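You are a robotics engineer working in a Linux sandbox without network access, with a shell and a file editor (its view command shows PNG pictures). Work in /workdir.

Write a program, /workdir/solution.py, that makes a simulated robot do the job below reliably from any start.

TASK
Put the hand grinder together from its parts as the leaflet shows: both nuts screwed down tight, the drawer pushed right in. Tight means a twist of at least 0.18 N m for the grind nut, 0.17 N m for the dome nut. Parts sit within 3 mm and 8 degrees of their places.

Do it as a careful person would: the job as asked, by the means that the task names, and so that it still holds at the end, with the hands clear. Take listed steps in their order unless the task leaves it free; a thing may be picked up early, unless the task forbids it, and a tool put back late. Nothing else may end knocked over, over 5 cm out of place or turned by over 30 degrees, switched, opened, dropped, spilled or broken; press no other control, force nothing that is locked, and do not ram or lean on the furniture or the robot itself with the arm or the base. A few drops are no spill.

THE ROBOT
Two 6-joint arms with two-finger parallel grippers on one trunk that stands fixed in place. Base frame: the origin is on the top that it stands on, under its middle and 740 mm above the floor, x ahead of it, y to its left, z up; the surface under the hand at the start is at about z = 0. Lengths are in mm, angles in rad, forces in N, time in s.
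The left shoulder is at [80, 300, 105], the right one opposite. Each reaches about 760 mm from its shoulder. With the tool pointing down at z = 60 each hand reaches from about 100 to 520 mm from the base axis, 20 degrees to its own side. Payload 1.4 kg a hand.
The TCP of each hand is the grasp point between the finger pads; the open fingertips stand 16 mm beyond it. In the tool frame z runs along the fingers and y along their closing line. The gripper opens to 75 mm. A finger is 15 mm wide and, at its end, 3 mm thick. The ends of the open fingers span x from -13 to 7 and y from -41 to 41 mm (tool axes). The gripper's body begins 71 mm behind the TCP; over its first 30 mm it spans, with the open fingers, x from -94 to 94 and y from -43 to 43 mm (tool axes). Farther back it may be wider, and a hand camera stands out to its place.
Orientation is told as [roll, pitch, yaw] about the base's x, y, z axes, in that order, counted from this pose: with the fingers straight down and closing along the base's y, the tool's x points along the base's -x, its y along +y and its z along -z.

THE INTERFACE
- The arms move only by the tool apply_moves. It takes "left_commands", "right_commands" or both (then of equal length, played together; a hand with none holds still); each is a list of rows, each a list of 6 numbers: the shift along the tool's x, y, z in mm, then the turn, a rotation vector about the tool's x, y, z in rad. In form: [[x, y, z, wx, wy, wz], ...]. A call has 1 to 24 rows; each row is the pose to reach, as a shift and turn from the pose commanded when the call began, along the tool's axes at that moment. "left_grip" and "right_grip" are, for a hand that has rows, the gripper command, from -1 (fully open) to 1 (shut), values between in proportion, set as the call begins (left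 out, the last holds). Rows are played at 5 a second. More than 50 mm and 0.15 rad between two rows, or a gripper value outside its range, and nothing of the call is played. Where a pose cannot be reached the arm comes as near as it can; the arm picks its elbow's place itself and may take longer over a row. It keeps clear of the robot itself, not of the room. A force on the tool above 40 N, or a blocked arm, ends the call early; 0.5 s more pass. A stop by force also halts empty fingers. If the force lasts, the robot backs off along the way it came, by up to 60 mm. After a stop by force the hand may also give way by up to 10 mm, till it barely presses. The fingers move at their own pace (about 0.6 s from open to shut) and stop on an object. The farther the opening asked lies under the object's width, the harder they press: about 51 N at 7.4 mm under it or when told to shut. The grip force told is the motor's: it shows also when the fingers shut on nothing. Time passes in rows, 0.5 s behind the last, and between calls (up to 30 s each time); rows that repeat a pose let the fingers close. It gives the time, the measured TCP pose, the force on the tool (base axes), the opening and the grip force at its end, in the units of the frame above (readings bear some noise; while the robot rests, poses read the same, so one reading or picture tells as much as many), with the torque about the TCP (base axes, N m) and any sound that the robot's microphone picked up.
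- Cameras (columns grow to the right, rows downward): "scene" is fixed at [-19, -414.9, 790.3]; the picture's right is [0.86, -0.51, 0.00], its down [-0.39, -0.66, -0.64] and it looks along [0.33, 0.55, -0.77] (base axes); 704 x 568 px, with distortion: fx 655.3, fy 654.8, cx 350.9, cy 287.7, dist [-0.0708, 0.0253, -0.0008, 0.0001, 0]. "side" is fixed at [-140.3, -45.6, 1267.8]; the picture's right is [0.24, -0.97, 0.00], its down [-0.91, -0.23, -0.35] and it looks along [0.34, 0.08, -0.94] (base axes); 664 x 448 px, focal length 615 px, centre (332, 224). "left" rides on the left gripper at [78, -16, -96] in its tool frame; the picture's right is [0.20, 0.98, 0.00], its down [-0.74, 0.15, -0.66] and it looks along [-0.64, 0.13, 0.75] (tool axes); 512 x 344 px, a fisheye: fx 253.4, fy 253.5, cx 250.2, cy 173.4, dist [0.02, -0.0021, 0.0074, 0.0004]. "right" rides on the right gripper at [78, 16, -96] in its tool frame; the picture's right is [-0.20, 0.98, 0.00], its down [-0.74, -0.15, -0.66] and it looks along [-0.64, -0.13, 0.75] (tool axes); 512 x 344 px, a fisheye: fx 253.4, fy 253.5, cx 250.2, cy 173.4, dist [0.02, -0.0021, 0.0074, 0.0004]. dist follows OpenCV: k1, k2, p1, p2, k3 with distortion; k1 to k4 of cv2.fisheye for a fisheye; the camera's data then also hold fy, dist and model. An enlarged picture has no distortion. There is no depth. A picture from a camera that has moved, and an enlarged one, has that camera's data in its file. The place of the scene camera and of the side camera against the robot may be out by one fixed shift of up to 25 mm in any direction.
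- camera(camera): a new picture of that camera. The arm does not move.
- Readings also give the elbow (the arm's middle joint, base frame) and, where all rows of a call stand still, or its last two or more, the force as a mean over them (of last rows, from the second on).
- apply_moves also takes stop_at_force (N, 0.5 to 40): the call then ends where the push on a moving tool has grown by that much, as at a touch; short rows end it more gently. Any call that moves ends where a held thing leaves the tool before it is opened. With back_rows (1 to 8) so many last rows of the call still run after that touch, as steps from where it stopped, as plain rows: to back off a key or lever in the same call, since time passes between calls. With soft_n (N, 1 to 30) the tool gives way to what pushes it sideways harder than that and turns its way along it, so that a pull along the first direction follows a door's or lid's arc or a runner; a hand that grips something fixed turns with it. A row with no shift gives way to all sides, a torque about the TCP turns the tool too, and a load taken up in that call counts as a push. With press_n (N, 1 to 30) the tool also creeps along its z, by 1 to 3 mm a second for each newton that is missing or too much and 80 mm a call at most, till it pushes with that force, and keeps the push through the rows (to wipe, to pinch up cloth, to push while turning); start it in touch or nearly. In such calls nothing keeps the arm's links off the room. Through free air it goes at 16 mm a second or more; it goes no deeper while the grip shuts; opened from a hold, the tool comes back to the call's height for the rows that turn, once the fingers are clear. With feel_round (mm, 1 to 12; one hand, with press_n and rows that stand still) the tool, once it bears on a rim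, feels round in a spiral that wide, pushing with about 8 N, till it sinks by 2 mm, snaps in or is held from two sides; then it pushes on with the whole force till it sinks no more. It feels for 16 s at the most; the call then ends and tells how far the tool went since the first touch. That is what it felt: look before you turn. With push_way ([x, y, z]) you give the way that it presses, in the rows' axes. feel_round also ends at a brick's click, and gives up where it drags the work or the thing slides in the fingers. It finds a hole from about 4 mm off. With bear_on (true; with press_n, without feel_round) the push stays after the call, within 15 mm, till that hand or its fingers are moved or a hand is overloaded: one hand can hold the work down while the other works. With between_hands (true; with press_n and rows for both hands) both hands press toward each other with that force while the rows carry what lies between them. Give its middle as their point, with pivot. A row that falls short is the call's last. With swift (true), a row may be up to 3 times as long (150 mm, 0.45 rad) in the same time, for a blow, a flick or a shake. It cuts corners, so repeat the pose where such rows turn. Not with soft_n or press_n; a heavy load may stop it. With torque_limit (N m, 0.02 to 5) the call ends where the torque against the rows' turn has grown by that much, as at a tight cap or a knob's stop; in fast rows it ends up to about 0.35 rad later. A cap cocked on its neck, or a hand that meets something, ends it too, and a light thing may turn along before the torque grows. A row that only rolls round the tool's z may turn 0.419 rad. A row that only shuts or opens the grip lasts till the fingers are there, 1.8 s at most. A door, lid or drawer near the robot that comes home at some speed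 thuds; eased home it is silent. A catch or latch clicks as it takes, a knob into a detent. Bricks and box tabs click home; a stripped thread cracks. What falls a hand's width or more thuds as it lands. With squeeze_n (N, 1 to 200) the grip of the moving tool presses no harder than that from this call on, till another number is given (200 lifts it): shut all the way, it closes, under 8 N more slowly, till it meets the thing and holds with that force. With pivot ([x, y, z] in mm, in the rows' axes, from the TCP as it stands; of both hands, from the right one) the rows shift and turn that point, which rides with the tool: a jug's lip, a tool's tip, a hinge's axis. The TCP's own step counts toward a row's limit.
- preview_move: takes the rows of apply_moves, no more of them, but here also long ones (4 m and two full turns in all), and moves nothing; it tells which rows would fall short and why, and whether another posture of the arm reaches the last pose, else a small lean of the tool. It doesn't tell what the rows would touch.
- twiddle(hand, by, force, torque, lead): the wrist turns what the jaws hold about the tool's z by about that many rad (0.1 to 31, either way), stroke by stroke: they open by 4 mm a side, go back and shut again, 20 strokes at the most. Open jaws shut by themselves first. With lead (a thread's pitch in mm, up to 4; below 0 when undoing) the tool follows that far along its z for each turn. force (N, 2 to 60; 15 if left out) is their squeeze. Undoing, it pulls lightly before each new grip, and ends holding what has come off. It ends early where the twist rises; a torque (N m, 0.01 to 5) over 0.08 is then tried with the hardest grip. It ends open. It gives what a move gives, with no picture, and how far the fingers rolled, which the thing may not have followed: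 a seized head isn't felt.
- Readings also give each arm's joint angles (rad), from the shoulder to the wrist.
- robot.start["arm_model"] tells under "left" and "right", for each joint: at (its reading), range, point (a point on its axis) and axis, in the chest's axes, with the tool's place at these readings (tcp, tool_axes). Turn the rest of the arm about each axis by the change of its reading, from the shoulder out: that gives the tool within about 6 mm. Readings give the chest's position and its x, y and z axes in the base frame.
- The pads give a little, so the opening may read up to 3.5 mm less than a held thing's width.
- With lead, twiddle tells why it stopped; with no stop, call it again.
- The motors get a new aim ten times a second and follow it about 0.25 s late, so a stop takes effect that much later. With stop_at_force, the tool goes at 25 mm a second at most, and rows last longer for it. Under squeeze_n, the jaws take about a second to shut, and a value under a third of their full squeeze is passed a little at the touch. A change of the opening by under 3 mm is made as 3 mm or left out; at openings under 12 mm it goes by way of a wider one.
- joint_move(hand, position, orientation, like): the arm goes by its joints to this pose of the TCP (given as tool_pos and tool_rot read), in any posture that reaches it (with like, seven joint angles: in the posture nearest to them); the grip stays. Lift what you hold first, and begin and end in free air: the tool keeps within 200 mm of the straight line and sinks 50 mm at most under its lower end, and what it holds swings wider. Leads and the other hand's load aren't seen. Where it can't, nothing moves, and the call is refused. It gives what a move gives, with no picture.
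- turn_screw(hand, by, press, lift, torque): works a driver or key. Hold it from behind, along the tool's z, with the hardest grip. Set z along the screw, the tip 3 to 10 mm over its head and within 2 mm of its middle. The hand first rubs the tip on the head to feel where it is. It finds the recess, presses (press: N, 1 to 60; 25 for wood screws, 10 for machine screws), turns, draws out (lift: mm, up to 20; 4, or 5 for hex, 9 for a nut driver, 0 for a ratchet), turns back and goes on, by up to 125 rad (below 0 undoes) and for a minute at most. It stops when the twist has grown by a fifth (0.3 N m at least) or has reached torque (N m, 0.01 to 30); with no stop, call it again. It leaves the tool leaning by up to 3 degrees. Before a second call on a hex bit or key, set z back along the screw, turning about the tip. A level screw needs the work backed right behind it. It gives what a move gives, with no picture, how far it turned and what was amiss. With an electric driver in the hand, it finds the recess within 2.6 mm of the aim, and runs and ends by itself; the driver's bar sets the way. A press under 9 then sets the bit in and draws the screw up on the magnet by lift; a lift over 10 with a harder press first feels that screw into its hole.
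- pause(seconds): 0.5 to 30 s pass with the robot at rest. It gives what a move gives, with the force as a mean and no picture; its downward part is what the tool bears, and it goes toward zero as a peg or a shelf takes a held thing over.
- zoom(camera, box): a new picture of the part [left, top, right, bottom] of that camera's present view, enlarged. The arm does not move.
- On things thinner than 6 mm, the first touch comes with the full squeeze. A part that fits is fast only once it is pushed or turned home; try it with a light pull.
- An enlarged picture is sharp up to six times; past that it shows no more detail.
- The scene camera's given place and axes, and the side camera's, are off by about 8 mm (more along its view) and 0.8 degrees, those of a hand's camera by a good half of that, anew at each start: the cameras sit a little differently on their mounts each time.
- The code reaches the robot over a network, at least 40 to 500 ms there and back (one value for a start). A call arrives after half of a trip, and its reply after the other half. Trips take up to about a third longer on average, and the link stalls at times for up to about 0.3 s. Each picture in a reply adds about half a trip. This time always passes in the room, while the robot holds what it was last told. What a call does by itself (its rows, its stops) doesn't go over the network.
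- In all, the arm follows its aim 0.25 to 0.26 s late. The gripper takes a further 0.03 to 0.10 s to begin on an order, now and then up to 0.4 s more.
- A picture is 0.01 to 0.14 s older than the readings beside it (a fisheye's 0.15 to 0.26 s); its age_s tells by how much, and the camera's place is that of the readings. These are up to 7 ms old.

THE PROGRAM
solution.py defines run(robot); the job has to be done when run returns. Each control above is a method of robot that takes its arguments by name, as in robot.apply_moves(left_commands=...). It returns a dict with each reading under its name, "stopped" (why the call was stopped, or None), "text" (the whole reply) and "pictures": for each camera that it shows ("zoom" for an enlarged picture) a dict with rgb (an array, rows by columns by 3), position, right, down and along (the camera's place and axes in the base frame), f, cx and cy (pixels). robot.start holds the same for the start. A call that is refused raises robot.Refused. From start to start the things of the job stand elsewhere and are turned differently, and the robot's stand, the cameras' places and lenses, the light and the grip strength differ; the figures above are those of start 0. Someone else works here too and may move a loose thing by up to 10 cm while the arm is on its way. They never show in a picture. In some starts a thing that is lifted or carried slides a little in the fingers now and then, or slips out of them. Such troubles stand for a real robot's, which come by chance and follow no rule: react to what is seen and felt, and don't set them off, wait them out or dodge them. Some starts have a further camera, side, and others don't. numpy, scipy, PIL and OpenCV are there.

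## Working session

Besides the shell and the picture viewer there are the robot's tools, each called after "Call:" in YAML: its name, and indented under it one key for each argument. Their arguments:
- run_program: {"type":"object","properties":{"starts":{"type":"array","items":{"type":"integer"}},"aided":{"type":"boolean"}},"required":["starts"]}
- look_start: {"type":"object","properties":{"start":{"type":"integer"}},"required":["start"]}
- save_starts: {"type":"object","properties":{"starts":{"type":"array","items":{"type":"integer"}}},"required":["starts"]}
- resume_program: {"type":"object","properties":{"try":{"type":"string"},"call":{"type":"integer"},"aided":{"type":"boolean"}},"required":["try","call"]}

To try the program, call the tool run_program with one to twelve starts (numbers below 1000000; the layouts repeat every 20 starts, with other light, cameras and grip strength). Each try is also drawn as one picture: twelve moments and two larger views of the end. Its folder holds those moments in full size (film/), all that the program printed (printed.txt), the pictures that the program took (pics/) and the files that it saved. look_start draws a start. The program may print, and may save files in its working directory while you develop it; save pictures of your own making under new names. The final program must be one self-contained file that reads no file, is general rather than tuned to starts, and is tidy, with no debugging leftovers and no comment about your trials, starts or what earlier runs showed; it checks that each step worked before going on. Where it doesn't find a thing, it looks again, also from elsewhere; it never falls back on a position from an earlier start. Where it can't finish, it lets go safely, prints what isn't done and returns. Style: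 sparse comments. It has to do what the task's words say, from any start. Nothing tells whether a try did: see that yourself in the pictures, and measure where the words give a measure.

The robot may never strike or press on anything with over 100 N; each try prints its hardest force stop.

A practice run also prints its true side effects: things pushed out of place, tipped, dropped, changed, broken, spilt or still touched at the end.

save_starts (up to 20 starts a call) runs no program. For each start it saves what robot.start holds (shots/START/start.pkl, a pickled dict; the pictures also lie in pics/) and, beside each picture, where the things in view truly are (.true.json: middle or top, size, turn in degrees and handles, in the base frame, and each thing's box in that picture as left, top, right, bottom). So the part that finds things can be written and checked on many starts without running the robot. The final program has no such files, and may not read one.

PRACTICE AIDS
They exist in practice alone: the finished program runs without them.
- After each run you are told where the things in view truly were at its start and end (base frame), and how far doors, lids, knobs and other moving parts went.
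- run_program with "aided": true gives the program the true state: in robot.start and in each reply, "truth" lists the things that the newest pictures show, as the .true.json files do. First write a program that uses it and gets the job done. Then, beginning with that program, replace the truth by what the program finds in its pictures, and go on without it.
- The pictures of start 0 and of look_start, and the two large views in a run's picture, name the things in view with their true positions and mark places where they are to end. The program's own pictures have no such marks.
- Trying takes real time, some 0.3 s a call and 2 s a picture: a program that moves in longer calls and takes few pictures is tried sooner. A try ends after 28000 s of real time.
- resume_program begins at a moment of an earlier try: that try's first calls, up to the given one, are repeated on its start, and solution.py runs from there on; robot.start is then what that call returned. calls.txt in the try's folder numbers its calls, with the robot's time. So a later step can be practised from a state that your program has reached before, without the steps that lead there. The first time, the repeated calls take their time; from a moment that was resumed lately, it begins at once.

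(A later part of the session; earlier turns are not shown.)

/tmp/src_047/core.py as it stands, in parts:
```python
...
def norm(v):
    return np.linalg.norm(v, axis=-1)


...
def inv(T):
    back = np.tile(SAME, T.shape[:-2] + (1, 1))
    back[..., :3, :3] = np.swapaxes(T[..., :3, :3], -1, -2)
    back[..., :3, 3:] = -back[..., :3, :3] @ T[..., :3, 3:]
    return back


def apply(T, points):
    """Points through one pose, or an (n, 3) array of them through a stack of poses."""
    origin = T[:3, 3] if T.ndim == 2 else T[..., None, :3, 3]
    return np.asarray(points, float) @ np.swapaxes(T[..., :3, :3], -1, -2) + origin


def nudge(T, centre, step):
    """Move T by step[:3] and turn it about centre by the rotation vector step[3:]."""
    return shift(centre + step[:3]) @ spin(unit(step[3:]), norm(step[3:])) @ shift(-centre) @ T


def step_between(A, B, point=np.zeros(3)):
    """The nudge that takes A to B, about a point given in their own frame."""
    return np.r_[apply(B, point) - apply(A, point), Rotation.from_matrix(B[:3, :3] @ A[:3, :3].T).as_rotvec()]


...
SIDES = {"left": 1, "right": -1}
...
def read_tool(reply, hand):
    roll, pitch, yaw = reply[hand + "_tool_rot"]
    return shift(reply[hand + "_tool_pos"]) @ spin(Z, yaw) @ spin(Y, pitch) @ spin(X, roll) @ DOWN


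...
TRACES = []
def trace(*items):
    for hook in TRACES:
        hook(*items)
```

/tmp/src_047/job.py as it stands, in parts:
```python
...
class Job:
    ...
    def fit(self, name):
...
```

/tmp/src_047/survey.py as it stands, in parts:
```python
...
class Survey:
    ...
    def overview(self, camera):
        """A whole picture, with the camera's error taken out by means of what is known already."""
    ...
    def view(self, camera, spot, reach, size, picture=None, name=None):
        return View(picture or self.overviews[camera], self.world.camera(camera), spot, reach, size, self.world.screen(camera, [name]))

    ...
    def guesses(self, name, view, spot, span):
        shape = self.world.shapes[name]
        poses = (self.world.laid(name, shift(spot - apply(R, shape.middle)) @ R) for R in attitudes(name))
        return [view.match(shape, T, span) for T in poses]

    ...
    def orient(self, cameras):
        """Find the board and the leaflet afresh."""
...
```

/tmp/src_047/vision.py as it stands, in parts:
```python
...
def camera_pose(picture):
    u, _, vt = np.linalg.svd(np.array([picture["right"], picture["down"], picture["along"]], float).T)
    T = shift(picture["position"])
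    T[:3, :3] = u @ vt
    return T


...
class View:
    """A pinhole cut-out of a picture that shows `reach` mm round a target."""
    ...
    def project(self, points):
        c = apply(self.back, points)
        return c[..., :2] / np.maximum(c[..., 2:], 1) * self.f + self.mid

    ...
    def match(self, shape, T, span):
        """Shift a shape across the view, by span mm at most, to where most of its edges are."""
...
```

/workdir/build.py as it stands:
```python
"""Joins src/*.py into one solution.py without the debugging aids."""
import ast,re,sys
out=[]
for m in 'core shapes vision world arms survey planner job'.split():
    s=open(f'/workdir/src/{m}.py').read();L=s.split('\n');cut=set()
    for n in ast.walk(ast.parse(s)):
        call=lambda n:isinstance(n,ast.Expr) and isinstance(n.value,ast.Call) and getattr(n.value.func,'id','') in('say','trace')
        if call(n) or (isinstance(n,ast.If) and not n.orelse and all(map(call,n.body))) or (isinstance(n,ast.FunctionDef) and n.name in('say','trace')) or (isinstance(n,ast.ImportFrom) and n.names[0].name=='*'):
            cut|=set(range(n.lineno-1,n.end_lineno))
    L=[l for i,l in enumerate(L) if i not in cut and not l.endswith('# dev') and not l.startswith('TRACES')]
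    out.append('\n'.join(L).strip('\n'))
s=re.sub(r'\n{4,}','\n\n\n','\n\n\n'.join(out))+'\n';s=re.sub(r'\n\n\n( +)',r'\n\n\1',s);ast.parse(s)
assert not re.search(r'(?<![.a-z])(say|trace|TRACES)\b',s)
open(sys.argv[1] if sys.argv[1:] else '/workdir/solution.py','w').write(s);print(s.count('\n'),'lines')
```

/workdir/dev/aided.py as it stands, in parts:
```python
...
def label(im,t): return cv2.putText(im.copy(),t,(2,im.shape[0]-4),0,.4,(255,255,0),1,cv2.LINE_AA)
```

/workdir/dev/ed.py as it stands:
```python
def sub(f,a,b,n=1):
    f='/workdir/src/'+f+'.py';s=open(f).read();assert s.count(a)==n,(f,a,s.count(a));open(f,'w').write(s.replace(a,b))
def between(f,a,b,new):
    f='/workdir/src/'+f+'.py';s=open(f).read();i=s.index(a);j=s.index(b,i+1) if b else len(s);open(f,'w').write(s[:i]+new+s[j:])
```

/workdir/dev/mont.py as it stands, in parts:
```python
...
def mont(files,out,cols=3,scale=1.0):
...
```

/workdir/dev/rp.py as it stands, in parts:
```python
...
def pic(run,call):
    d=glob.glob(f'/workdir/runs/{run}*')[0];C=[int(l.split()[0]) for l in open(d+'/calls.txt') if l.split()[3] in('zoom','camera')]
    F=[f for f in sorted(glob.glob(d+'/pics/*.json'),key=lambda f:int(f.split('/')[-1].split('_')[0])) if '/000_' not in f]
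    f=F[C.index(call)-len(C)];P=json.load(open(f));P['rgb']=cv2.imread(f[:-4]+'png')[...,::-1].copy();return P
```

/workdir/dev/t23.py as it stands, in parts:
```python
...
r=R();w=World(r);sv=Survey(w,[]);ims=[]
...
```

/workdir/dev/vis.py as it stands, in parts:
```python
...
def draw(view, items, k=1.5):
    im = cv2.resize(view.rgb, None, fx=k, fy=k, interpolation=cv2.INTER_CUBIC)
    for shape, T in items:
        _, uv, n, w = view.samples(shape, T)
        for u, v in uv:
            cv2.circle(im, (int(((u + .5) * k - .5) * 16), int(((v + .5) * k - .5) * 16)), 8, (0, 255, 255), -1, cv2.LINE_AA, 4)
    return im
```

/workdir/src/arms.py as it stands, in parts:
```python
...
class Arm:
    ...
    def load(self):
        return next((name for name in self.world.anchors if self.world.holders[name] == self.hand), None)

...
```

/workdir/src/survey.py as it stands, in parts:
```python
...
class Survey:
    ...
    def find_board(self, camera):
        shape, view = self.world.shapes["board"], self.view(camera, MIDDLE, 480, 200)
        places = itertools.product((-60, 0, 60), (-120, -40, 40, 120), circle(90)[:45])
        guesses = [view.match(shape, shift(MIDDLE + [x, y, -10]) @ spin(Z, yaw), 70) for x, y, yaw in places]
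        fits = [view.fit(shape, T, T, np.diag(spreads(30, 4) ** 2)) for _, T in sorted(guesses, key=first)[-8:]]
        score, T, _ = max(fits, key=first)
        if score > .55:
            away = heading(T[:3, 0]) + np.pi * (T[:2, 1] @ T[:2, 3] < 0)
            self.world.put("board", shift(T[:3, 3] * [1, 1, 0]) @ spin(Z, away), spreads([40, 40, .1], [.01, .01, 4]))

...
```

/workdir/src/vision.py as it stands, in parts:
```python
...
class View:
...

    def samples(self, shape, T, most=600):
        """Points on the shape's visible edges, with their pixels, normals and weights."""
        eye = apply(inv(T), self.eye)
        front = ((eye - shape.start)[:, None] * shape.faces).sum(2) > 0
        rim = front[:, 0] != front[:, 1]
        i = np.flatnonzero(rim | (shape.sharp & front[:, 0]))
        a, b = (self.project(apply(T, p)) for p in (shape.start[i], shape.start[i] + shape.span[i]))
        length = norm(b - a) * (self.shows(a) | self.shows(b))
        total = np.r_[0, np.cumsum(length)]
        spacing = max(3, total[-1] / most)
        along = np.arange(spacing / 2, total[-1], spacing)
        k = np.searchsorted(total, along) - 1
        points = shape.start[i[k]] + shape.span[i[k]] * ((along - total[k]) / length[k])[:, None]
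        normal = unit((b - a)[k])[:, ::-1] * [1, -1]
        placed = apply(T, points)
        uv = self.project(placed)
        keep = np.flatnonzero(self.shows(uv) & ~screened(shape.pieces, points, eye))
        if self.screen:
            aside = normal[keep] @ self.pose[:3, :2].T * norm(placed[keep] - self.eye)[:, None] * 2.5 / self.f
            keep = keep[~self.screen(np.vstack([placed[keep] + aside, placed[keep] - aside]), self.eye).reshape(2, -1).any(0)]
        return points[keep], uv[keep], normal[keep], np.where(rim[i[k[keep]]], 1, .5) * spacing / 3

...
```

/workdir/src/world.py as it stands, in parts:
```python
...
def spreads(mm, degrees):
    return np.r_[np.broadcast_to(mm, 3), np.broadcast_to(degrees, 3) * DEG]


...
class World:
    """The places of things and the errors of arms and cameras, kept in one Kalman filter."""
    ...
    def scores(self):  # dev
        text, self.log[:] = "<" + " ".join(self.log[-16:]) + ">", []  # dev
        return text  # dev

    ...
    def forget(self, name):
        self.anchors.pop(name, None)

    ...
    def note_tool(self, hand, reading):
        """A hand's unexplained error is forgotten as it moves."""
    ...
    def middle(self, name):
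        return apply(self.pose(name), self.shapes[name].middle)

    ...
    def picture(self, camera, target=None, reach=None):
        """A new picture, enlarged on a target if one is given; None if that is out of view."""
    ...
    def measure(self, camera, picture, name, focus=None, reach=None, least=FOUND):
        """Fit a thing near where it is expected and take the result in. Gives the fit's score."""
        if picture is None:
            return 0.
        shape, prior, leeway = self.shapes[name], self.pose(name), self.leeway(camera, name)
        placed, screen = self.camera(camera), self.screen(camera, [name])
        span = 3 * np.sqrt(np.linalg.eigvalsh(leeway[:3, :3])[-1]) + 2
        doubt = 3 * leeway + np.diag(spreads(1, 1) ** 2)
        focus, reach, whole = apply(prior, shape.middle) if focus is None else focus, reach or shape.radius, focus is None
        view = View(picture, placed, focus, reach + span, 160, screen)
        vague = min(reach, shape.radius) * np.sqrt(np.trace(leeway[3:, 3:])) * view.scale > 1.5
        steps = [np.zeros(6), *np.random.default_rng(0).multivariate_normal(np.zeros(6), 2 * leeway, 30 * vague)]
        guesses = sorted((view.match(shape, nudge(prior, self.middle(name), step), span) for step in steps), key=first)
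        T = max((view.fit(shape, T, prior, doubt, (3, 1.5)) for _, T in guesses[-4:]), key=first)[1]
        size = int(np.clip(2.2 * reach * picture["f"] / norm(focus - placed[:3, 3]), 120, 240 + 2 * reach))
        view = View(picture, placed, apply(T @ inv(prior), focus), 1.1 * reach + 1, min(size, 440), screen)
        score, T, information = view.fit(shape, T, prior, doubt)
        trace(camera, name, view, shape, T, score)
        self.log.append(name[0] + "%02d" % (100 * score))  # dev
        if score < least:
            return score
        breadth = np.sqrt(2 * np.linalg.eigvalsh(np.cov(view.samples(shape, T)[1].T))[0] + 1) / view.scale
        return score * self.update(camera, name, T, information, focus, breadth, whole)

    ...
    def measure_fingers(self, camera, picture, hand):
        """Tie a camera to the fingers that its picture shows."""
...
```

```bash
cd /workdir; cat src/shapes.py; cat dev/stub dev/live.py dev/rp.py dev/ed.py dev/lg dev/sm.py dev/t23.py dev/t24.py; python3 build.py; python3 dev/lint.py
```

```text
from core import *

# ---------------------------------------------------------------- shapes


class Piece:
    """A simple solid: a grid of surface points, an inside test and a hull (frame, half sizes, radius)."""

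    def moved(self, T):
        twin = copy.copy(self)
        twin.back, twin.grid, twin.hull = self.back @ inv(T), apply(T, self.grid), (T @ self.hull[0], self.hull[1])
        return twin


class Turned(Piece):
    """A solid of revolution from its (radius, height) outline."""

    def __init__(self, outline, frame=SAME):
        outline = np.array(outline, float)
        self.back, self.low = inv(frame), outline[:, 1].min() - 1
        cells = np.round((outline - [0, self.low]) * 4).astype(np.int32)
        raster = np.zeros((cells[:, 1].max() + 6, cells[:, 0].max() + 6), np.uint8)
        self.raster = cv2.erode(cv2.fillPoly(raster, [cells], 1), np.ones((3, 3), np.uint8))
        around = np.arange(48) * 2 * np.pi / 48
        r, z = outline.T[:, :, None]
        self.grid = apply(frame, np.dstack([r * np.cos(around), r * np.sin(around), z + 0 * around]))
        self.hull = frame @ shift(Z * (z.max() + z.min()) / 2), np.array([0, 0, np.ptp(z) / 2, r.max()])

    def holds(self, points):
        p = apply(self.back, points)
        col = np.minimum(norm(p[..., :2]) * 4 + .5, self.raster.shape[1] - 1).astype(int)
        row = np.clip((p[..., 2] - self.low) * 4 + .5, 0, self.raster.shape[0] - 1).astype(int)
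        return self.raster[row, col] > 0


class Loft(Piece):
    """A solid through rectangles (x0, x1, y0, y1, z) of rising z."""

    def __init__(self, rows, frame=SAME):
        self.rows, self.back = np.array(rows, float), inv(frame)
        grid = self.rows[:, [[1, 3, 4], [0, 3, 4], [0, 2, 4], [1, 2, 4]]]
        self.grid = apply(frame, np.vstack([0 * grid[:1] + grid[0].mean(0), grid, 0 * grid[:1] + grid[-1].mean(0)]))
        low, high = grid.min((0, 1)), grid.max((0, 1))
        self.hull = frame @ shift((low + high) / 2), np.r_[(high - low) / 2, 0]

    def holds(self, points):
        x, y, z = np.moveaxis(apply(self.back, points), -1, 0)
        levels = self.rows[:, 4]
        x0, x1, y0, y1 = (np.interp(z, levels, side) if np.ptp(side) else side[0] for side in self.rows.T[:4])
        return (x > x0 + .3) & (x < x1 - .3) & (y > y0 + .3) & (y < y1 - .3) & (z > levels[0] + .3) & (z < levels[-1] - .3)


def block(x0, x1, y0, y1, z0, z1, frame=SAME):
    return Loft([(x0, x1, y0, y1, z0), (x0, x1, y0, y1, z1)], frame)


def tube(bore, radius, z0, z1, inner=.8, outer=.8):
    return Turned([(bore + inner, z0), (radius - outer, z0), (radius, z0 + outer), (radius, z1 - outer),
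                   (radius - outer, z1), (bore + inner, z1), (bore, z1 - inner), (bore, z0 + inner)])


def grid_edges(v):
    """Rows of start, end and the normals of the two faces that meet there."""
    beside, above = np.roll(v, -1, 1), np.roll(v, -1, 0)
    normal = unit(np.cross(np.roll(above, -1, 1) - v, above - beside))
    rings = np.dstack([v, beside, normal, np.roll(normal, 1, 0)])
    sides = np.dstack([v, above, normal, np.roll(normal, 1, 1)])
    e = np.vstack([rings.reshape(-1, 12), sides.reshape(-1, 12)])
    bent = np.abs(e[:, 6:9] - e[:, 9:]).max(1) > 1e-4
    return e[bent & (norm(e[:, :3] - e[:, 3:6]) > .05) & (norm(e[:, 6:9]) > .5) & (norm(e[:, 9:]) > .5)]


class Shape:
    def __init__(self, pieces):
        self.pieces = pieces
        edges = np.vstack([grid_edges(piece.grid) for piece in pieces])
        count = np.ceil(norm(edges[:, 3:6] - edges[:, :3]) / 5).astype(int)
        index = np.concatenate([np.arange(n) for n in count])[:, None]
        edges = np.repeat(edges, count, 0)
        self.span = (edges[:, 3:6] - edges[:, :3]) / np.repeat(count, count)[:, None]
        self.start = edges[:, :3] + index * self.span
        self.faces = edges[:, 6:].reshape(-1, 2, 3)
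        self.sharp = self.faces.prod(1).sum(1) < .8
        self.middle = (self.start.min(0) + self.start.max(0)) / 2
        self.radius = norm(self.start - self.middle).max()


def screened(pieces, points, eye):
    """Which points lie behind any of the pieces, seen from the eye."""
    hidden = np.zeros(len(points), bool)
    if not len(points):
        return hidden
    ray, frames, sizes = unit(eye - points), *(np.array(column) for column in zip(*(piece.hull for piece in pieces)))
    half = (sizes[:, :3] + sizes[:, 3:] * [1, 1, 0])[:, None]
    p, d = (points - frames[:, None, :3, 3]) @ frames[:, :3, :3], ray @ frames[:, :3, :3] + 1e-9
    a, b = (-half - p) / d, (half - p) / d
    near, far = np.maximum(np.minimum(a, b).max(2), .6), np.minimum(np.maximum(a, b).min(2), norm(eye - points))
    for k in np.flatnonzero((near < far).any(1)):
        i = np.flatnonzero((near[k] < far[k]) & ~hidden)
        depth = near[k, i, None] + (far - near)[k, i, None] * np.linspace(.01, .99, 20)
        hidden[i] = pieces[k].holds(points[i, None] + ray[i, None] * depth[..., None]).any(1)
    return hidden


SHAFT_TOP = 166
BOARD = np.array([250, 140, 10])
BODY = [
    block(-63, 63, -56, 63, 3, 14), block(-52, -30.3, -52, 52, 13.9, 50.1), block(30.3, 52, -52, 52, 13.9, 50.1),
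    block(-52, 52, 42, 52, 13.9, 50.1), block(-56.7, 56.7, -52, 56.7, 50, 63.5), block(-40, 40, -40, 40, 0, 4),
    Turned([(22.5, 63.4), (29, 63.4), (29, 70.5), (27.8, 71.7), (23.7, 71.7), (22.5, 70.5)]),
    Turned([(0, 60), (3.9, 60), (3.9, SHAFT_TOP - 1), (2.9, SHAFT_TOP), (0, SHAFT_TOP)]),
    *(Turned([(0, 62.5), (3, 62.5), (3, 64.1), (0, 64.6)], shift((x, y, 0))) for x in (-44, 44) for y in (-42.3, 42.3))]
DRAWER_FRONT = block(-36, 36, -7.2, 0, 0, 40.3)
PIECES = {
    "body": BODY,
    "cone burr": [Turned([(5.27, 0), (14.2, 0), (14.4, 10.2), (9.1, 22), (5.27, 22), (4.27, 21), (4.27, 1)])],
    "ring burr": [tube(15.1, 21.75, 0, 20, 1.2, 1.1)],
    "hopper": [
        Turned([(23.7, 0), (28.3, 0), (28.3, 12.1), (32.1, 15.5), (43.6, 37.8), (43.6, 38.2), (40.5, 38.2), (23.7, 15.5)]),
        block(-40, 40, -4.83, 4.83, 32.45, 36.65), tube(5.3, 10, 30.6, 52, .7, .9)],
    "grind nut": [tube(4.27, 14.8, 0, 10, .85, .85)],
    "lock ring": [tube(4.33, 10, 0, 10)],
    "crank": [
        tube(4.07, 11.4, 0, 11.8, .6), block(9, 91.5, -5.8, 5.8, .57, 3.3),
        Turned([(0, 3), (5, 3), (6.8, 12), (11.56, 21.7), (11.9, 28.5), (10.8, 32.1), (5, 35.5), (0, 36)], shift(X * 84))],
    "dome nut": [Turned([
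        (5, 0), (11.1, 0), (11.85, .8), (11.85, 12.3),
        *((11.2 * np.cos(a), 11.7 + 8.3 * np.sin(a)) for a in np.linspace(0, np.pi / 2, 8)), (0, 13), (4.2, 13), (4.2, .8)])],
    "drawer": [
        block(-29.1, -25.6, 0, 88.4, 0, 32.9), block(25.6, 29.1, 0, 88.4, 0, 32.9), block(-29.1, 29.1, 84.9, 88.4, 0, 32.9),
        block(-29.1, 29.1, 0, 88.4, 0, 4), DRAWER_FRONT,
        Turned([(0, 0), (4, 0), (4, 11.8), (8.7, 12.9), (8.7, 19.9), (7.7, 21), (0, 21)], shift((0, -7.2, 21.5)) @ spin(X, np.pi / 2))],
    "board": [block(-BOARD[0], BOARD[0], -BOARD[1], BOARD[1], 0, BOARD[2])],
    "leaflet": [block(-210, 210, 0, 3, 0, 297, spin(X, -.47))],
}
PARTS = list(PIECES)[:-2]
TRUNK = Turned([(0, 0), (55, 0), (55, 60), (30, 60), (30, 500), (0, 500)])
TURRET = Turned([(0, 0), (46, 0), (46, 140), (0, 140)])
# a finger's cross-sections: x0, x1, inner and outer face beyond the opening, z
FINGER = np.array([(-62, 7.8, 3.2, 28, -63), (-59.8, 7.6, 3.2, 22.7, -47.3), (-28, 7.3, .8, 7.45, -10.6), (-4.6, 7, 0, 2.8, 16)])


def finger_pieces(width, sections=FINGER):
    return [Loft([(x0, x1, *sorted(side * (width / 2 + np.array(faces))), z) for x0, x1, *faces, z in sections]) for side in (-1, 1)]


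def arm_pieces(hand, frames, width):
    tool, aside = frames[6], -16 * SIDES[hand]
    return [piece.moved(tool) for piece in finger_pieces(width)] + [
        block(-94, 15, -60, 60, -101, -70, tool), block(-80, -8, -38, 38, -166, -100, tool),
        block(-38, 38, -45, 45, -74, 38, frames[4]), block(-35, 35, -38, 38, -245, 35, frames[3]),
        block(-35, 100, -45, 45, -290, -200, frames[3]), block(-42, 42, -42, 42, -300, 0, frames[2]),
        TURRET.moved(frames[0]), block(-38, 38, -102, 102, 0, 12, frames[0]),
        block(15, 100, aside - 22, aside + 22, -120, -78, tool)]


def hand_balls(hand, width):
    """Rows of x, y, z, radius that cover the hand, the fingers first."""
    balls = []
    for z, count in ((14.6, 2), (6, 3), (-10, 3), (-29, 3), (-47, 3), (-60, 3)):
        x0, x1, inner, outer = (np.interp(z, FINGER[:, 4], column) for column in FINGER.T[:4])
        r = (outer - inner) / 2
        balls += [(x, side * (width / 2 + inner + r), z, r) for x in np.linspace(x0 + r, x1 - r, count) for side in (-1, 1)]
    balls += [(x, y, -88, 19) for x in (-77, -52, -27, -2) for y in (-42, -14, 14, 42)]
    balls += [(x, -.2 * x * SIDES[hand], -100, r) for x, r in ((25, 16), (50, 16), (80, 26))]
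    return np.array(balls + [(-44, 0, -130, 42), (-44, 0, -166, 42)])


def hull_distance(points, frame, size):
    """Signed distance to a box or upright cylinder: half sizes and radius."""
    d = np.abs((points - frame[:3, 3]) @ frame[:3, :3]) - size[:3]
    flat = norm(np.maximum(d[..., :2], 0)) + np.minimum(d[..., :2].max(-1), 0) - size[3]
    return np.hypot(np.maximum(flat, 0), np.maximum(d[..., 2], 0)) + np.minimum(np.maximum(flat, d[..., 2]), 0)


def rod_distance(points, a, b):
    along = (b - a)[..., None, :]
    p = points - a[..., None, :]
    return norm(p - along * np.clip((p * along).sum(-1) / (along**2).sum(-1), 0, 1)[..., None])
#!/bin/bash
# dev/stub [RUN N [STOP]] : point solution.py at the dev wrapper
a="";[ -n "$1" ] && [ "$1" != - ] && a=",'/workdir/$(ls -d runs/$1*)/ck$2.pkl'";[ -n "$3" ] && a="$a,stop=$3"
printf "import sys;sys.path.insert(0,'/workdir/dev')\nimport live\ndef run(robot): live.quiet(robot$a)\n" > /workdir/solution.py
# dev wrapper: traces, checkpoints after each step, resume from a checkpoint
import os;os.environ['OMP_NUM_THREADS']=os.environ['OPENBLAS_NUM_THREADS']='1'
from aided import *
import job,core,traceback
cv2.setNumThreads(1)
class Count:
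    def __init__(s,r,n=0): s.r=r;s.n=n;s.start=r.start;s.Refused=r.Refused
    def __getattr__(s,k):
        def f(**a): s.n+=1;return getattr(s.r,k)(**a)
        return f
def run(robot,resume=None,stop=None):
    R=Count(robot);ims=[];os.makedirs('tr',exist_ok=True);sheet=[0]
    def flush():
        if ims: mont(ims,'tr/%02d.jpg'%sheet[0],8);sheet[0]+=1;ims.clear()
    def hook(c,n,view,shape,T,score):
        ims.append(label(draw(view,[(shape,T)],170),'%d %s %s %.2f'%(R.n,c[:2],n[:5],score)))
        if len(ims)==32: flush()
    core.TRACES[:]=[hook];moves=[];play=job.Arm.play
    def logged(a,*x,**k):
        r=play(a,*x,**k);moves.append((R.n,a.hand,core.solve_joints(a.hand,a.command),{k[len(a.hand)+1:]:v for k,v in a.world.reply.items() if k.startswith(a.hand)}));return r
    job.Arm.play=logged
    if resume:
        J,R.n,k0=pickle.load(open(resume,'rb'));J.world.robot=R;J.world.__dict__.setdefault("commands",{a.hand:a.__dict__.get("command") for a in J.arms});J.world.shapes.update({n:Shape(p) for n,p in PIECES.items()})
        steps=list(J.steps());J.steps=lambda:steps[k0:];J.survey.begin=lambda:True
    else: J=job.Job(R);k0=0
    k=[k0];retry=J.retry
    def again(step,*a,**kw):
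        if step.__name__ in('begin','<lambda>'): return retry(step,*a,**kw)
        saved={x:J.__dict__.pop(x) for x in('retry','steps') if x in J.__dict__};J.survey.__dict__.pop('begin',0);J.world.robot=None
        ov,J.survey.overviews=J.survey.overviews,{};L=J.world.lenses;J.world.lenses={c:{**p,'rgb':np.zeros(p['rgb'].shape[:2]+(0,))} for c,p in L.items()};sh,J.world.shapes=J.world.shapes,{}
        J.world.reply={x:v for x,v in J.world.reply.items() if x!='pictures'}
        pickle.dump((J,R.n,k[0]),open('ck%d.pkl'%k[0],'wb'));J.__dict__.update(saved);J.world.robot=R;J.survey.overviews=ov;J.world.lenses=L;J.world.shapes=sh
        print('#### step',k[0],step.__name__,a,'call',R.n,'cpu',round(time.process_time()),flush=True)
        if k[0]==stop: raise KeyboardInterrupt
        k[0]+=1;return retry(step,*a,**kw)
    J.retry=again
    try: J.run()
    except KeyboardInterrupt: pass
    finally: flush();pickle.dump(moves,open('moves.pkl','wb'))
def quiet(robot,*a,**k):
    with open('log.txt','w') as f,contextlib.redirect_stdout(f):
        try: run(robot,*a,**k)
        except Exception: traceback.print_exc(file=f)
    L=open('log.txt').read().split('\n');print('\n'.join(list(dict.fromkeys(l[:70] for l in L if l.startswith(('Trying','Stopped','Trace'))))[:5]+[l[:70] for l in L[-2:] if not l.startswith('Stopped')]))
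from aided import *
import job,json,glob
from job import *
import __main__;__main__.Refused=KeyError
def ck(run,k):
    d=glob.glob(f'/workdir/runs/{run}*')[0];J,n,_=pickle.load(open(f'{d}/ck{k}.pkl','rb'));J.world.shapes.update(SH);J.world.__dict__.setdefault("commands",{a.hand:a.__dict__.get("command") for a in J.arms});return J
def pic(run,call):
    d=glob.glob(f'/workdir/runs/{run}*')[0];C=[int(l.split()[0]) for l in open(d+'/calls.txt') if l.split()[3] in('zoom','camera')]
    F=[f for f in sorted(glob.glob(d+'/pics/*.json'),key=lambda f:int(f.split('/')[-1].split('_')[0])) if '/000_' not in f]
    f=F[C.index(call)-len(C)];P=json.load(open(f));P['rgb']=cv2.imread(f[:-4]+'png')[...,::-1].copy();return P
def sub(f,a,b,n=1):
    f='/workdir/src/'+f+'.py';s=open(f).read();assert s.count(a)==n,(f,a,s.count(a));open(f,'w').write(s.replace(a,b))
def between(f,a,b,new):
    f='/workdir/src/'+f+'.py';s=open(f).read();i=s.index(a);j=s.index(b,i+1) if b else len(s);open(f,'w').write(s[:i]+new+s[j:])
#!/bin/bash
# dev/lg RUN [FROM_STEP [TO_STEP]]
sed 's/  */ /g; s/\[ /[/g; s/ \]/]/g' /workdir/runs/$1*/log.txt | cut -c1-170 | awk -v a="step ${2:-x} " -v b="step ${3:-99} " 'BEGIN{p=(a=="step x ")} index($0,a){p=1} index($0,b){p=0} p'
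# summary of a batch: python3 dev/sm.py 037
import sys,glob,re
for d in sorted(glob.glob(f'/workdir/runs/{sys.argv[1]}*')):
    t=open(d+'/log.txt').read();out=[]
    for st in t.split('#### step ')[1:]:
        k=st.split()[0];L=st.split('\n');c=lambda p:sum(l.startswith(p) for l in L)
        x=''.join(f'{a}{c(p)}' for a,p,n in(('g','grip ',1),('p','peck',1),('T','Trying',0),('x','rejected',0),('s','stroke',0),('u','shove',0)) if c(p)>n)
        if x: out.append(k+':'+x)
    print(d.split('start')[1],*out,'OK' if t.rstrip().endswith('pushed in') and 'Stopped' not in t else 'FAIL@'+k,re.findall(r'cpu (\d+)',t)[-1])
from rp import *
import core
run='047_start103';S=pickle.load(open('/workdir/shots/103/start.pkl','rb'))
class R:
    start=S;Refused=KeyError;q=[]
    def camera(s,camera): return {'pictures':{camera:pic(run,s.q.pop(0))}}
    def zoom(s,camera,box): return {'pictures':{'zoom':pic(run,s.q.pop(0))}}
r=R();w=World(r);sv=Survey(w,[]);ims=[]
core.TRACES[:]=[lambda c,n,view,shape,T,score:ims.append(label(draw(view,[(shape,T)],330),'%s %s %.2f'%(c,n,score)))]
def st(t): print(t,w.scores(),w.middle('board'),heading(w.pose('board')[:3,0])/DEG,[(w.value((h,'joints'))/DEG,w.value((h,'base'))[:3]) for h in SIDES])
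for h,c in (('right',10),('left',11)): w.note_tool(h,camera_pose(pic(run,c))@inv(w.mounts[h]))
if __name__=='__main__':
    r.q=[10];sv.orient(['right']);st('r')
    r.q=list(range(11,22))
    for c in ('left','left','right','scene','side'): sv.overview(c);st(c)
    mont(ims,'/workdir/pics/m.png',5)
from t23 import *
r.q=[10];sv.orient(['right']);w.forget('leaflet');w.robot=None;blob=pickle.dumps(w);P=pic(run,11);bad=[];D=np.random.default_rng
for k in range(24):
    np.random.default_rng=lambda s:D(k)
    v=pickle.loads(blob);ims.clear()
    v.measure_fingers('left',P,'left');s=v.measure('left',P,'board');print('%.2f %.0f'%(s,v.surprise),v.value(('left','joints'))/DEG if abs(v.surprise-5)>2 else '',end='; ')
    if abs(v.surprise-5)>2: bad.append(ims[-1])
bad and mont(bad[:5],'/workdir/pics/m.png',5)
1917 lines
unused globals set()
unused attrs set()
unknown attrs {'WANDER'}
longest [136, 137, 140, 144, 148] double blanks in class 0
```

```bash
cd /workdir/dev; time python3 t24.py; cat aided.py | head -40
```

```text
0.52 25 [ 0.22 -1.36 -0.71  0.92  1.41 -1.57]; 0.60 5 ; rejected left board [15.61 14.6  11.72  0.17 -0.03 -0.03] 71.14
0.00 71 [0. 0. 0. 0. 0. 0.]; 0.60 5 ; rejected left board [15.6  14.6  11.73  0.17 -0.03 -0.03] 70.9
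0.00 71 [0. 0. 0. 0. 0. 0.]; 0.60 5 ; 0.60 5 ; 0.60 5 ; 0.60 5 ; 0.52 24 [ 0.22 -1.35 -0.7   0.94  1.41 -1.56]; 0.59 5 ; rejected left board [15.59 14.6  11.71  0.17 -0.03 -0.03] 70.76
0.00 71 [0. 0. 0. 0. 0. 0.]; 0.45 8 [-0.14 -0.47 -0.59  2.89  0.97 -1.14]; 0.59 5 ; 0.59 5 ; 0.60 5 ; 0.60 5 ; 0.52 25 [ 0.22 -1.35 -0.69  0.91  1.43 -1.56]; 0.52 25 [ 0.22 -1.35 -0.71  0.93  1.41 -1.56]; 0.60 5 ; rejected left board [15.57 14.6  11.74  0.17 -0.03 -0.03] 69.71
0.00 70 [0. 0. 0. 0. 0. 0.]; 0.53 24 [ 0.22 -1.35 -0.72  0.95  1.41 -1.57]; 0.60 5 ; 0.60 5 ; import sys;sys.path.insert(0,'/workdir/src')
from arms import *
import pickle,time
from mont import mont
np.set_printoptions(precision=2,suppress=True,linewidth=180)
TN={'body':'hand grinder body','cone burr':'cone burr','ring burr':'ring burr','hopper':'copper hopper','lock ring':'lock ring','crank':'hand grinder crank','drawer':'hand grinder drawer','grind nut':'grind nut','dome nut':'dome nut','board':'grinder parts board','leaflet':'grinder leaflet'}
SH={k:Shape(v) for k,v in PIECES.items()}
def true_pose(n,o):
    R=spin(Z,np.radians(o['yaw']));m=SH[n].middle.copy()
    if n=='body': m=np.array([0,3.3,83])
    if n=='leaflet': m=np.array([0,96,133])
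    return shift(np.array(o['centre'])-apply(R,m))@R
def truth_of(i):
    import json,glob
    th={}
    for f in glob.glob(f'/workdir/shots/{i%20}/pics/*.true.json'):
        for o in json.load(open(f))['things']: th[o['name']]=o
    return {n:th[t] for n,t in TN.items() if t in th}
def draw(view,items,size=None):
    k=(size or view.size)/view.size;im=cv2.resize(view.rgb,None,fx=k,fy=k,interpolation=cv2.INTER_CUBIC)
    for shape,T in items:
        for u,v in view.samples(shape,T)[1]: cv2.circle(im,(int(((u+.5)*k-.5)*16),int(((v+.5)*k-.5)*16)),9,(0,255,255),-1,cv2.LINE_AA,4)
    return im
def label(im,t): return cv2.putText(im.copy(),t,(2,im.shape[0]-4),0,.4,(255,255,0),1,cv2.LINE_AA)
real	0m9.634s
user	0m9.644s
sys	0m0.260s
```

```bash
cd /workdir; cat > /tmp/e.py <<'E'
from ed import *
sub('world','''        steps = [np.zeros(6), *np.random.default_rng(0).multivariate_normal(np.zeros(6), 2 * leeway, 30 * vague)]
''','''        effort = 5 if name == "board" else 1  # the leaflet's and the table's edges are easily taken for the board's
        steps = [np.zeros(6), *np.random.default_rng(0).multivariate_normal(np.zeros(6), 2 * leeway, 30 * effort * vague)]
''')
sub('world','for _, T in guesses[-4:]), key=first)[1]','for _, T in guesses[-4 * effort:]), key=first)[1]')
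E
PYTHONPATH=dev python3 /tmp/e.py; cd dev; time python3 t24.py
```

```text
0.52 24 [ 0.22 -1.33 -0.7   0.95  1.42 -1.57]; 0.52 24 [ 0.22 -1.34 -0.72  0.97  1.4  -1.57]; 0.45 8 [-0.14 -0.47 -0.6   2.89  0.98 -1.15]; 0.52 25 [ 0.22 -1.35 -0.71  0.95  1.41 -1.57]; 0.52 25 [ 0.21 -1.36 -0.68  0.9   1.44 -1.55]; 0.52 25 [ 0.22 -1.36 -0.7   0.91  1.43 -1.56]; 0.52 24 [ 0.22 -1.34 -0.71  0.96  1.41 -1.57]; 0.52 25 [ 0.22 -1.36 -0.72  0.94  1.4  -1.56]; 0.45 8 [-0.15 -0.48 -0.61  2.89  0.96 -1.14]; 0.52 24 [ 0.22 -1.35 -0.7   0.94  1.42 -1.57]; 0.60 5 ; 0.52 25 [ 0.22 -1.36 -0.71  0.91  1.42 -1.56]; 0.51 25 [ 0.22 -1.36 -0.68  0.9   1.43 -1.56]; 0.59 5 ; 0.52 25 [ 0.21 -1.35 -0.69  0.92  1.42 -1.55]; 0.52 25 [ 0.22 -1.36 -0.71  0.92  1.41 -1.56]; 0.52 24 [ 0.22 -1.34 -0.72  0.96  1.4  -1.57]; 0.52 25 [ 0.22 -1.35 -0.67  0.89  1.45 -1.56]; 0.52 24 [ 0.22 -1.34 -0.69  0.95  1.42 -1.57]; 0.52 25 [ 0.22 -1.36 -0.71  0.93  1.41 -1.56]; 0.52 24 [ 0.22 -1.35 -0.71  0.95  1.41 -1.57]; 0.52 24 [ 0.22 -1.34 -0.71  0.95  1.41 -1.57]; 0.52 25 [ 0.22 -1.36 -0.72  0.94  1.4  -1.56]; 0.52 25 [ 0.21 -1.36 -0.7   0.92  1.42 -1.55]; 
real	0m16.017s
user	0m16.015s
sys	0m0.245s
```

View /workdir/pics/m.png

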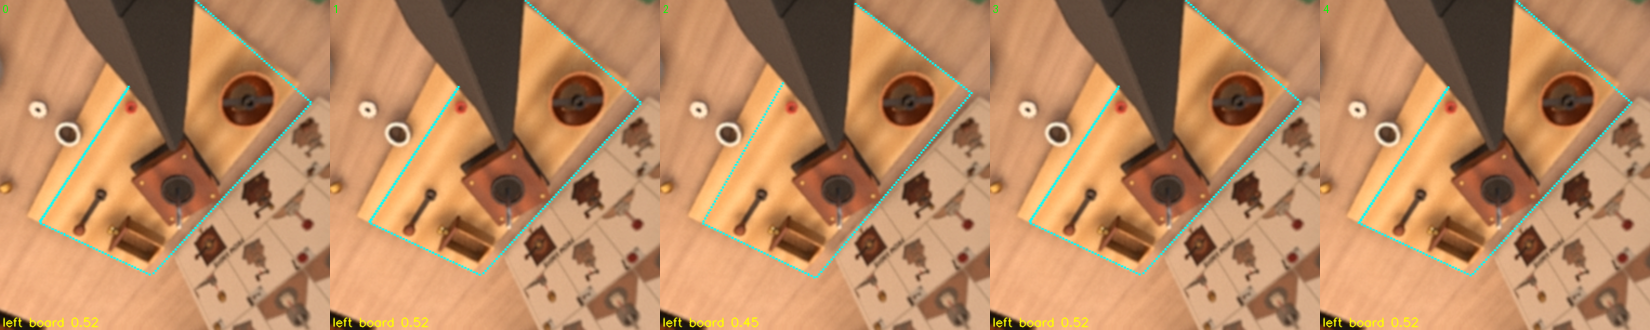

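```bash
cd /workdir; cat > /tmp/e.py <<'E'
from ed import *
sub('vision','''    def samples(self, shape, T, most=600):''','''    def board_merit(self, shape, fit):
        """A fit's score, raised where the board's colour lies on the inner side of its outline alone."""
        score, T, _ = fit
        outline = self.samples(shape, T)[0]
        if not len(outline):
            return score
        scales = np.array([(.5, .5, 1), (.96, .93, 1), (1.06, 1.1, 1)])[:, None]
        tone = cv2.remap(self.tone, self.project(apply(T, outline * scales)).astype(np.float32), None, cv2.INTER_LINEAR)
        hue = tone - .8 * tone.mean(2, keepdims=True)
        inner, outer = np.exp(-norm(hue[1:] - np.median(hue[0], 0)) ** 2 / .2**2)
        return score + .5 * np.mean(inner - outer)

    def samples(self, shape, T, most=600):''')
sub('world','''        effort = 5 if name == "board" else 1  # the leaflet's and the table's edges are easily taken for the board's
''','''        effort, merit = (4, lambda fit: view.board_merit(shape, fit)) if name == "board" else (1, first)
''')
sub('world','for _, T in guesses[-4 * effort:]), key=first)[1]','for _, T in guesses[-4 * effort:]), key=merit)[1]')
sub('survey','''        score, T, _ = max(fits, key=first)
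        if score > .55:''','''        score, T, _ = max(fits, key=lambda fit: view.board_merit(shape, fit))
        if score > .55:''')
E
PYTHONPATH=dev python3 /tmp/e.py; cd dev; cat > t25.py <<'E'
from t23 import *
r.q=[10];sv.orient(['right']);w.forget('leaflet');w.robot=None;P=pic(run,11)
bm=View.board_merit
def f(s,sh,fit): m=bm(s,sh,fit);print('%.2f/%.2f'%(fit[0],m),np.round(s.project(apply(fit[1],[(0,140,10),(0,-140,10)])).ravel()),end='; ');return m
View.board_merit=f
w.measure_fingers('left',P,'left');print(w.measure('left',P,'board'))
E
python3 t25.py; time python3 t24.py
```

```text
0.47/0.67 [108.  95.  59.  63.]; 0.54/0.73 [114.  95.  66.  65.]; 0.57/0.76 [114.  95.  66.  65.]; 0.44/0.63 [109.  95.  59.  63.]; 0.50/0.75 [108.  92.  59.  62.]; 0.56/0.75 [114.  95.  66.  65.]; 0.51/0.67 [113.  96.  65.  66.]; 0.48/0.67 [108.  95.  59.  63.]; 0.51/0.76 [108.  92.  59.  62.]; 0.46/0.65 [108.  95.  59.  63.]; 0.52/0.71 [114.  95.  66.  65.]; 0.53/0.77 [108.  92.  59.  62.]; 0.55/0.73 [114.  95.  66.  65.]; 0.46/0.65 [108.  95.  59.  63.]; 0.50/0.76 [108.  92.  59.  62.]; 0.51/0.76 [108.  92.  59.  62.]; 0.5965881588975678
0.60 5 ; 0.59 5 ; 0.60 5 ; 0.59 5 ; 0.59 5 ; 0.60 5 ; 0.60 5 ; 0.60 5 ; 0.60 5 ; 0.60 5 ; 0.60 5 ; 0.60 5 ; 0.60 5 ; 0.59 5 ; 0.59 5 ; 0.60 5 ; 0.59 5 ; 0.60 5 ; 0.59 5 ; 0.60 5 ; 0.60 5 ; 0.60 5 ; 0.60 5 ; 0.60 5 ; 
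real	0m14.970s
user	0m14.965s
sys	0m0.255s
```

```bash
cd /workdir; cat > /tmp/e.py <<'E'
from ed import *
sub('vision','''        hue = tone - .8 * tone.mean(2, keepdims=True)
        inner, outer = np.exp(-norm(hue[1:] - np.median(hue[0], 0)) ** 2 / .2**2)
        return score + .5 * np.mean(inner - outer)
''','''        hue = tone - tone.mean(2, keepdims=True)
        _, inner, outer = np.minimum(norm(hue - np.median(hue[0], 0)), .3)
        return score + 2 * np.mean(outer - inner)
''')
E
PYTHONPATH=dev python3 /tmp/e.py; cd dev; python3 t25.py; cat > t26.py <<'E'
# replay the first overviews of earlier runs: which board fit is chosen
from rp import *
import core,os
ims=[]
for d in sorted(glob.glob('/workdir/runs/04[47]_*')+glob.glob('/workdir/runs/04[02]_*'))[int(sys.argv[1]):int(sys.argv[2])]:
    run=os.path.basename(d);L=[l.split() for l in open(d+'/calls.txt')]
    C=[(int(l[0]),h) for l in L for h in SIDES if l[3]=='camera' and h in ' '.join(l[4:8])][:3]
    S=pickle.load(open('/workdir/shots/103/start.pkl','rb'));S['pictures']={}
    for f in glob.glob(d+'/pics/000_*.json'):
        if 'true' in f: continue
        P=json.load(open(f));P['rgb']=cv2.imread(f[:-4]+'png')[...,::-1].copy();S['pictures'][f.split('000_')[1][:-5]]=P
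    class R:
        start=S;Refused=KeyError;q=[]
        def camera(s,camera): return {'pictures':{camera:pic(run,s.q.pop(0))}}
    r=R();w=World(r);w0=pickle.load(open('/workdir/shots/103/start.pkl','rb'))
    for h in SIDES: w.mounts[h]=inv(read_tool(w0,h))@camera_pose(w0['pictures'][h])
    sv=Survey(w,[]);core.TRACES[:]=[lambda c,n,view,shape,T,score:n=='board' and ims.append(label(draw(view,[(shape,T)],240),'%s %s %.2f'%(run[9:],c,score)))]
    for c,h in C[1:]: w.note_tool(h,camera_pose(pic(run,c))@inv(w.mounts[h]))
    r.q=[c for c,h in C[1:]]
    for c,h in C[1:]: sv.overview(h)
    print(run,w.scores(),round(w.surprise),end='; ',flush=True)
mont(ims,'/workdir/pics/m.png',8)
E
ls -d ../runs/04[0247]_* | wc -l; head -14 ../runs/047_start103/calls.txt | cut -c1-100; time python3 t26.py 0 50
```

```text
0.47/0.67 [108.  95.  59.  63.]; 0.54/0.76 [114.  95.  66.  65.]; 0.57/0.79 [114.  95.  66.  65.]; 0.44/0.63 [109.  95.  59.  63.]; 0.50/0.76 [108.  92.  59.  62.]; 0.56/0.78 [114.  95.  66.  65.]; 0.51/0.70 [113.  96.  65.  66.]; 0.48/0.67 [108.  95.  59.  63.]; 0.51/0.77 [108.  92.  59.  62.]; 0.46/0.66 [108.  95.  59.  63.]; 0.52/0.74 [114.  95.  66.  65.]; 0.53/0.79 [108.  92.  59.  62.]; 0.55/0.77 [114.  95.  66.  65.]; 0.46/0.66 [108.  95.  59.  63.]; 0.50/0.77 [108.  92.  59.  62.]; 0.51/0.77 [108.  92.  59.  62.]; 0.5237890610621043
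31
1 0.8 s joint_move
2 1.7 s joint_move
3 1.9 s camera
4 3.4 s camera
5 10.3 s apply_moves
6 14.8 s apply_moves
7 14.9 s camera
8 20.1 s apply_moves
9 24.6 s apply_moves
10 24.8 s camera
11 26.2 s camera
12 31.1 s camera
13 31.5 s camera
14 32.0 s camera
040_start80 <> 0; 040_start86 <> 0; 040_start90 <> 0; 042_start72 <> 0; 042_start74 <> 0; 042_start75 <> 0; 042_start76 <> 0; 042_start77 <> 0; 042_start78 <> 0; 042_start80 <> 0; 042_start82 <> 0; 042_start84 <> 0; 042_start86 <> 0; 042_start89 <> 0; 042_start90 <> 0; 044_start101 <> 0; 044_start80 <> 0; 044_start84 <> 0; 044_start89 <> 0; 047_start102 <> 0; 047_start103 <> 0; 047_start104 <> 0; 047_start105 <> 0; 047_start106 <> 0; 047_start107 <> 0; 047_start108 <> 0; 047_start110 <> 0; 047_start111 <> 0; 047_start112 <> 0; 047_start113 <> 0; 047_start114 <> 0; Traceback (most recent call last):
  File "/workdir/dev/t26.py", line 22, in <module>
    mont(ims,'/workdir/pics/m.png',8)
    ~~~~^^^^^^^^^^^^^^^^^^^^^^^^^^^^^
  File "/workdir/dev/mont.py", line 6, in mont
    w=max(i.width for i in ims);h=max(i.height for i in ims)
ValueError: max() iterable argument is empty

real	0m2.051s
user	0m1.911s
sys	0m0.089s
```

```bash
cd /workdir; cat > /tmp/e.py <<'E'
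from ed import *
between('vision','    def board_merit','    def samples','')
sub('survey','key=lambda fit: view.board_merit(shape, fit))','key=first)')
sub('world','''        effort, merit = (4, lambda fit: view.board_merit(shape, fit)) if name == "board" else (1, first)
''','''        effort, caution = (4, .005) if name == "board" else (1, 0)  # the leaflet's foot is easily taken for the board's edge
''')
sub('world','''        T = max((view.fit(shape, T, prior, doubt, (3, 1.5)) for _, T in guesses[-4 * effort:]), key=merit)[1]
''','''        scores, poses, _ = zip(*(view.fit(shape, T, prior, doubt, (3, 1.5)) for _, T in guesses[-4 * effort:]))
        strays = np.array([step_between(prior, T, shape.middle) for T in poses])
        T = poses[np.argmax(scores - caution * np.minimum(3 * (strays @ np.linalg.inv(doubt) * strays).sum(1), 30))]
''')
E
PYTHONPATH=dev python3 /tmp/e.py; cd dev; python3 t24.py; sed -i 's/C=\[(int(l\[0\]),h) for l in L.*/N=[int(l[0]) for l in L if l[3] in("camera","zoom")];F=sorted((f for f in glob.glob(d+"\/pics\/*.json") if "\/000_" not in f),key=lambda f:int(f.split("\/")[-1].split("_")[0]));C=[(n,h) for n,f in zip(N,F) for h in SIDES if f.endswith(h+".json")][:3]/' t26.py; time python3 t26.py 0 50
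```

```text
0.52 24 [ 0.22 -1.33 -0.7   0.95  1.42 -1.57]; 0.60 5 ; 0.60 5 ; 0.52 25 [ 0.22 -1.35 -0.71  0.94  1.41 -1.56]; 0.53 24 [ 0.22 -1.34 -0.7   0.94  1.43 -1.57]; 0.60 5 ; 0.52 24 [ 0.22 -1.34 -0.71  0.96  1.41 -1.57]; 0.60 5 ; 0.60 5 ; 0.52 24 [ 0.22 -1.35 -0.7   0.94  1.42 -1.57]; 0.60 5 ; 0.52 25 [ 0.22 -1.36 -0.71  0.91  1.42 -1.56]; 0.52 25 [ 0.22 -1.35 -0.68  0.91  1.45 -1.56]; 0.59 5 ; 0.59 5 ; 0.60 5 ; 0.52 24 [ 0.22 -1.34 -0.72  0.96  1.4  -1.57]; 0.52 25 [ 0.21 -1.36 -0.69  0.92  1.42 -1.56]; 0.52 24 [ 0.22 -1.34 -0.69  0.95  1.42 -1.57]; 0.60 5 ; 0.60 5 ; 0.52 24 [ 0.22 -1.34 -0.71  0.95  1.41 -1.57]; 0.52 25 [ 0.22 -1.36 -0.72  0.94  1.4  -1.56]; 0.52 25 [ 0.21 -1.36 -0.7   0.92  1.42 -1.55]; 040_start80 <f82 b66 f81 b61> 4; 040_start86 <f87 b70 f84 b69> 3; 040_start90 <f82 b69 f87 b74> 1; 042_start72 <f82 b69 f88 b79> 3; 042_start74 <f86 f78 b68> 1; 042_start75 <f83 b74 f89 b75> 2; 042_start76 <f85 b81 f84 b88> 2; 042_start77 <f86 b76 f82 b67> 3; 042_start78 <f80 b70 f87 b71> 4; 042_start80 <f83 b67 f79 b61> 3; 042_start82 <f92 b72 f89 b73> 2; 042_start84 <f91 b74 f87 b78> 3; 042_start86 <f86 b70 f84 b70> 3; 042_start89 <f82 b77 f83 b76> 2; 042_start90 <f81 b69 f87 b73> 1; 044_start101 <f87 b66 f81 b65> 8; 044_start80 <f82 b66 f79 b60> 3; 044_start84 <f91 b74 f86 b78> 3; 044_start89 <f82 b77 f82 b75> 2; 047_start102 <f87 b70 f90 b71> 1; 047_start103 <f92 b70 f77 b52!24> 24; 047_start104 <f88 b74 f88 b80> 3; 047_start105 <f87 b75 f85 b71> 4; 047_start106 <f85 b69 f81 b69> 3; 047_start107 <f90 b63 f84 b59> 1; 047_start108 <f77 b78 f91 b81> 4; 047_start110 <f85 b68 f83 b67> 2; 047_start111 <f91 f91 b66> 0; 047_start112 <f83 b70 f90 b77> 3; 047_start113 <f85 b67 f90 b69> 3; 047_start114 <f89 f75!16 b67> 0; 
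real	1m0.634s
user	1m0.373s
sys	0m0.584s
```

```bash
cd /workdir; cat > /tmp/e.py <<'E'
from ed import *
between('world','        effort, caution = ','        trace(camera, name','''        effort = 4 if name == "board" else 1  # the leaflet's foot is easily taken for the board's edge
        steps = [np.zeros(6), *np.random.default_rng(0).multivariate_normal(np.zeros(6), 2 * leeway, 30 * effort * vague)]
        guesses = sorted((view.match(shape, nudge(prior, self.middle(name), step), span) for step in steps), key=first)
        rough = sorted((view.fit(shape, T, prior, doubt, (3, 1.5)) for _, T in guesses[-4 * effort:]), key=first)
        size = int(np.clip(2.2 * reach * picture["f"] / norm(focus - placed[:3, 3]), 120, 240 + 2 * reach))
        view = View(picture, placed, apply(rough[-1][1] @ inv(prior), focus), 1.1 * reach + 1, min(size, 440), screen)

        def merit(fit):
            stray = step_between(prior, fit[1], shape.middle)
            return fit[0] - .005 * min(stray @ np.linalg.solve(leeway + np.diag(spreads(.5, .2) ** 2), stray), 30)

        score, T, information = max((view.fit(shape, T, prior, doubt) for _, T, _ in rough[-effort**2:]), key=merit)
''')
E
PYTHONPATH=dev python3 /tmp/e.py; cd dev; time python3 t24.py;  time python3 t26.py 0 50
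```

```text
0.60 5 ; 0.60 5 ; 0.60 5 ; 0.60 5 ; 0.60 5 ; 0.60 5 ; 0.60 5 ; 0.60 5 ; 0.60 5 ; 0.60 5 ; 0.60 5 ; 0.60 5 ; 0.60 5 ; 0.59 5 ; 0.59 5 ; 0.60 5 ; 0.60 5 ; 0.60 5 ; 0.60 5 ; 0.60 5 ; 0.60 5 ; 0.60 5 ; 0.60 5 ; 0.59 5 ; 040_start80 <f82 b66 f81 b61> 3; 040_start86 <f87 b70 f84 b69> 3; 040_start90 <f82 b69 f87 b74> 1; 042_start72 <f82 b69 f88 b79> 3; 042_start74 <f86 f78 b68> 1; 042_start75 <f83 b75 f89 b75> 2; 042_start76 <f85 b81 f84 b88> 2; 042_start77 <f86 b76 f82 b67> 3; 042_start78 <f80 b71 f87 b71> 4; 042_start80 <f83 b67 f79 b61> 3; 042_start82 <f92 b72 f89 b73> 2; 042_start84 <f91 b74 f87 b78> 3; 042_start86 <f86 b70 f84 b70> 3; 042_start89 <f82 b77 f83 b76> 2; 042_start90 <f81 b69 f87 b72> 1; 044_start101 <f87 b66 f81 b65> 8; 044_start80 <f82 b66 f79 b61> 3; 044_start84 <f91 b74 f86 b79> 3; 044_start89 <f82 b77 f82 b75> 2; 047_start102 <f87 b70 f90 b71> 1; 047_start103 <f92 b70 f77 b59> 5; 047_start104 <f88 b74 f88 b80> 3; 047_start105 <f87 b76 f85 b72> 4; 047_start106 <f85 b69 f81 b69> 3; 047_start107 <f90 b63 f84 b59> 1; 047_start108 <f77 b78 f91 b81> 4; 047_start110 <f85 b68 f83 b68> 2; 047_start111 <f91 f91 b66> 0; 047_start112 <f83 b70 f90 b77> 3; 047_start113 <f85 b67 f90 b69> 3; 047_start114 <f89 f75!16 b67> 0; 
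real	0m17.676s
user	0m17.719s
sys	0m0.220s

real	1m9.580s
user	1m9.478s
sys	0m0.548s
```

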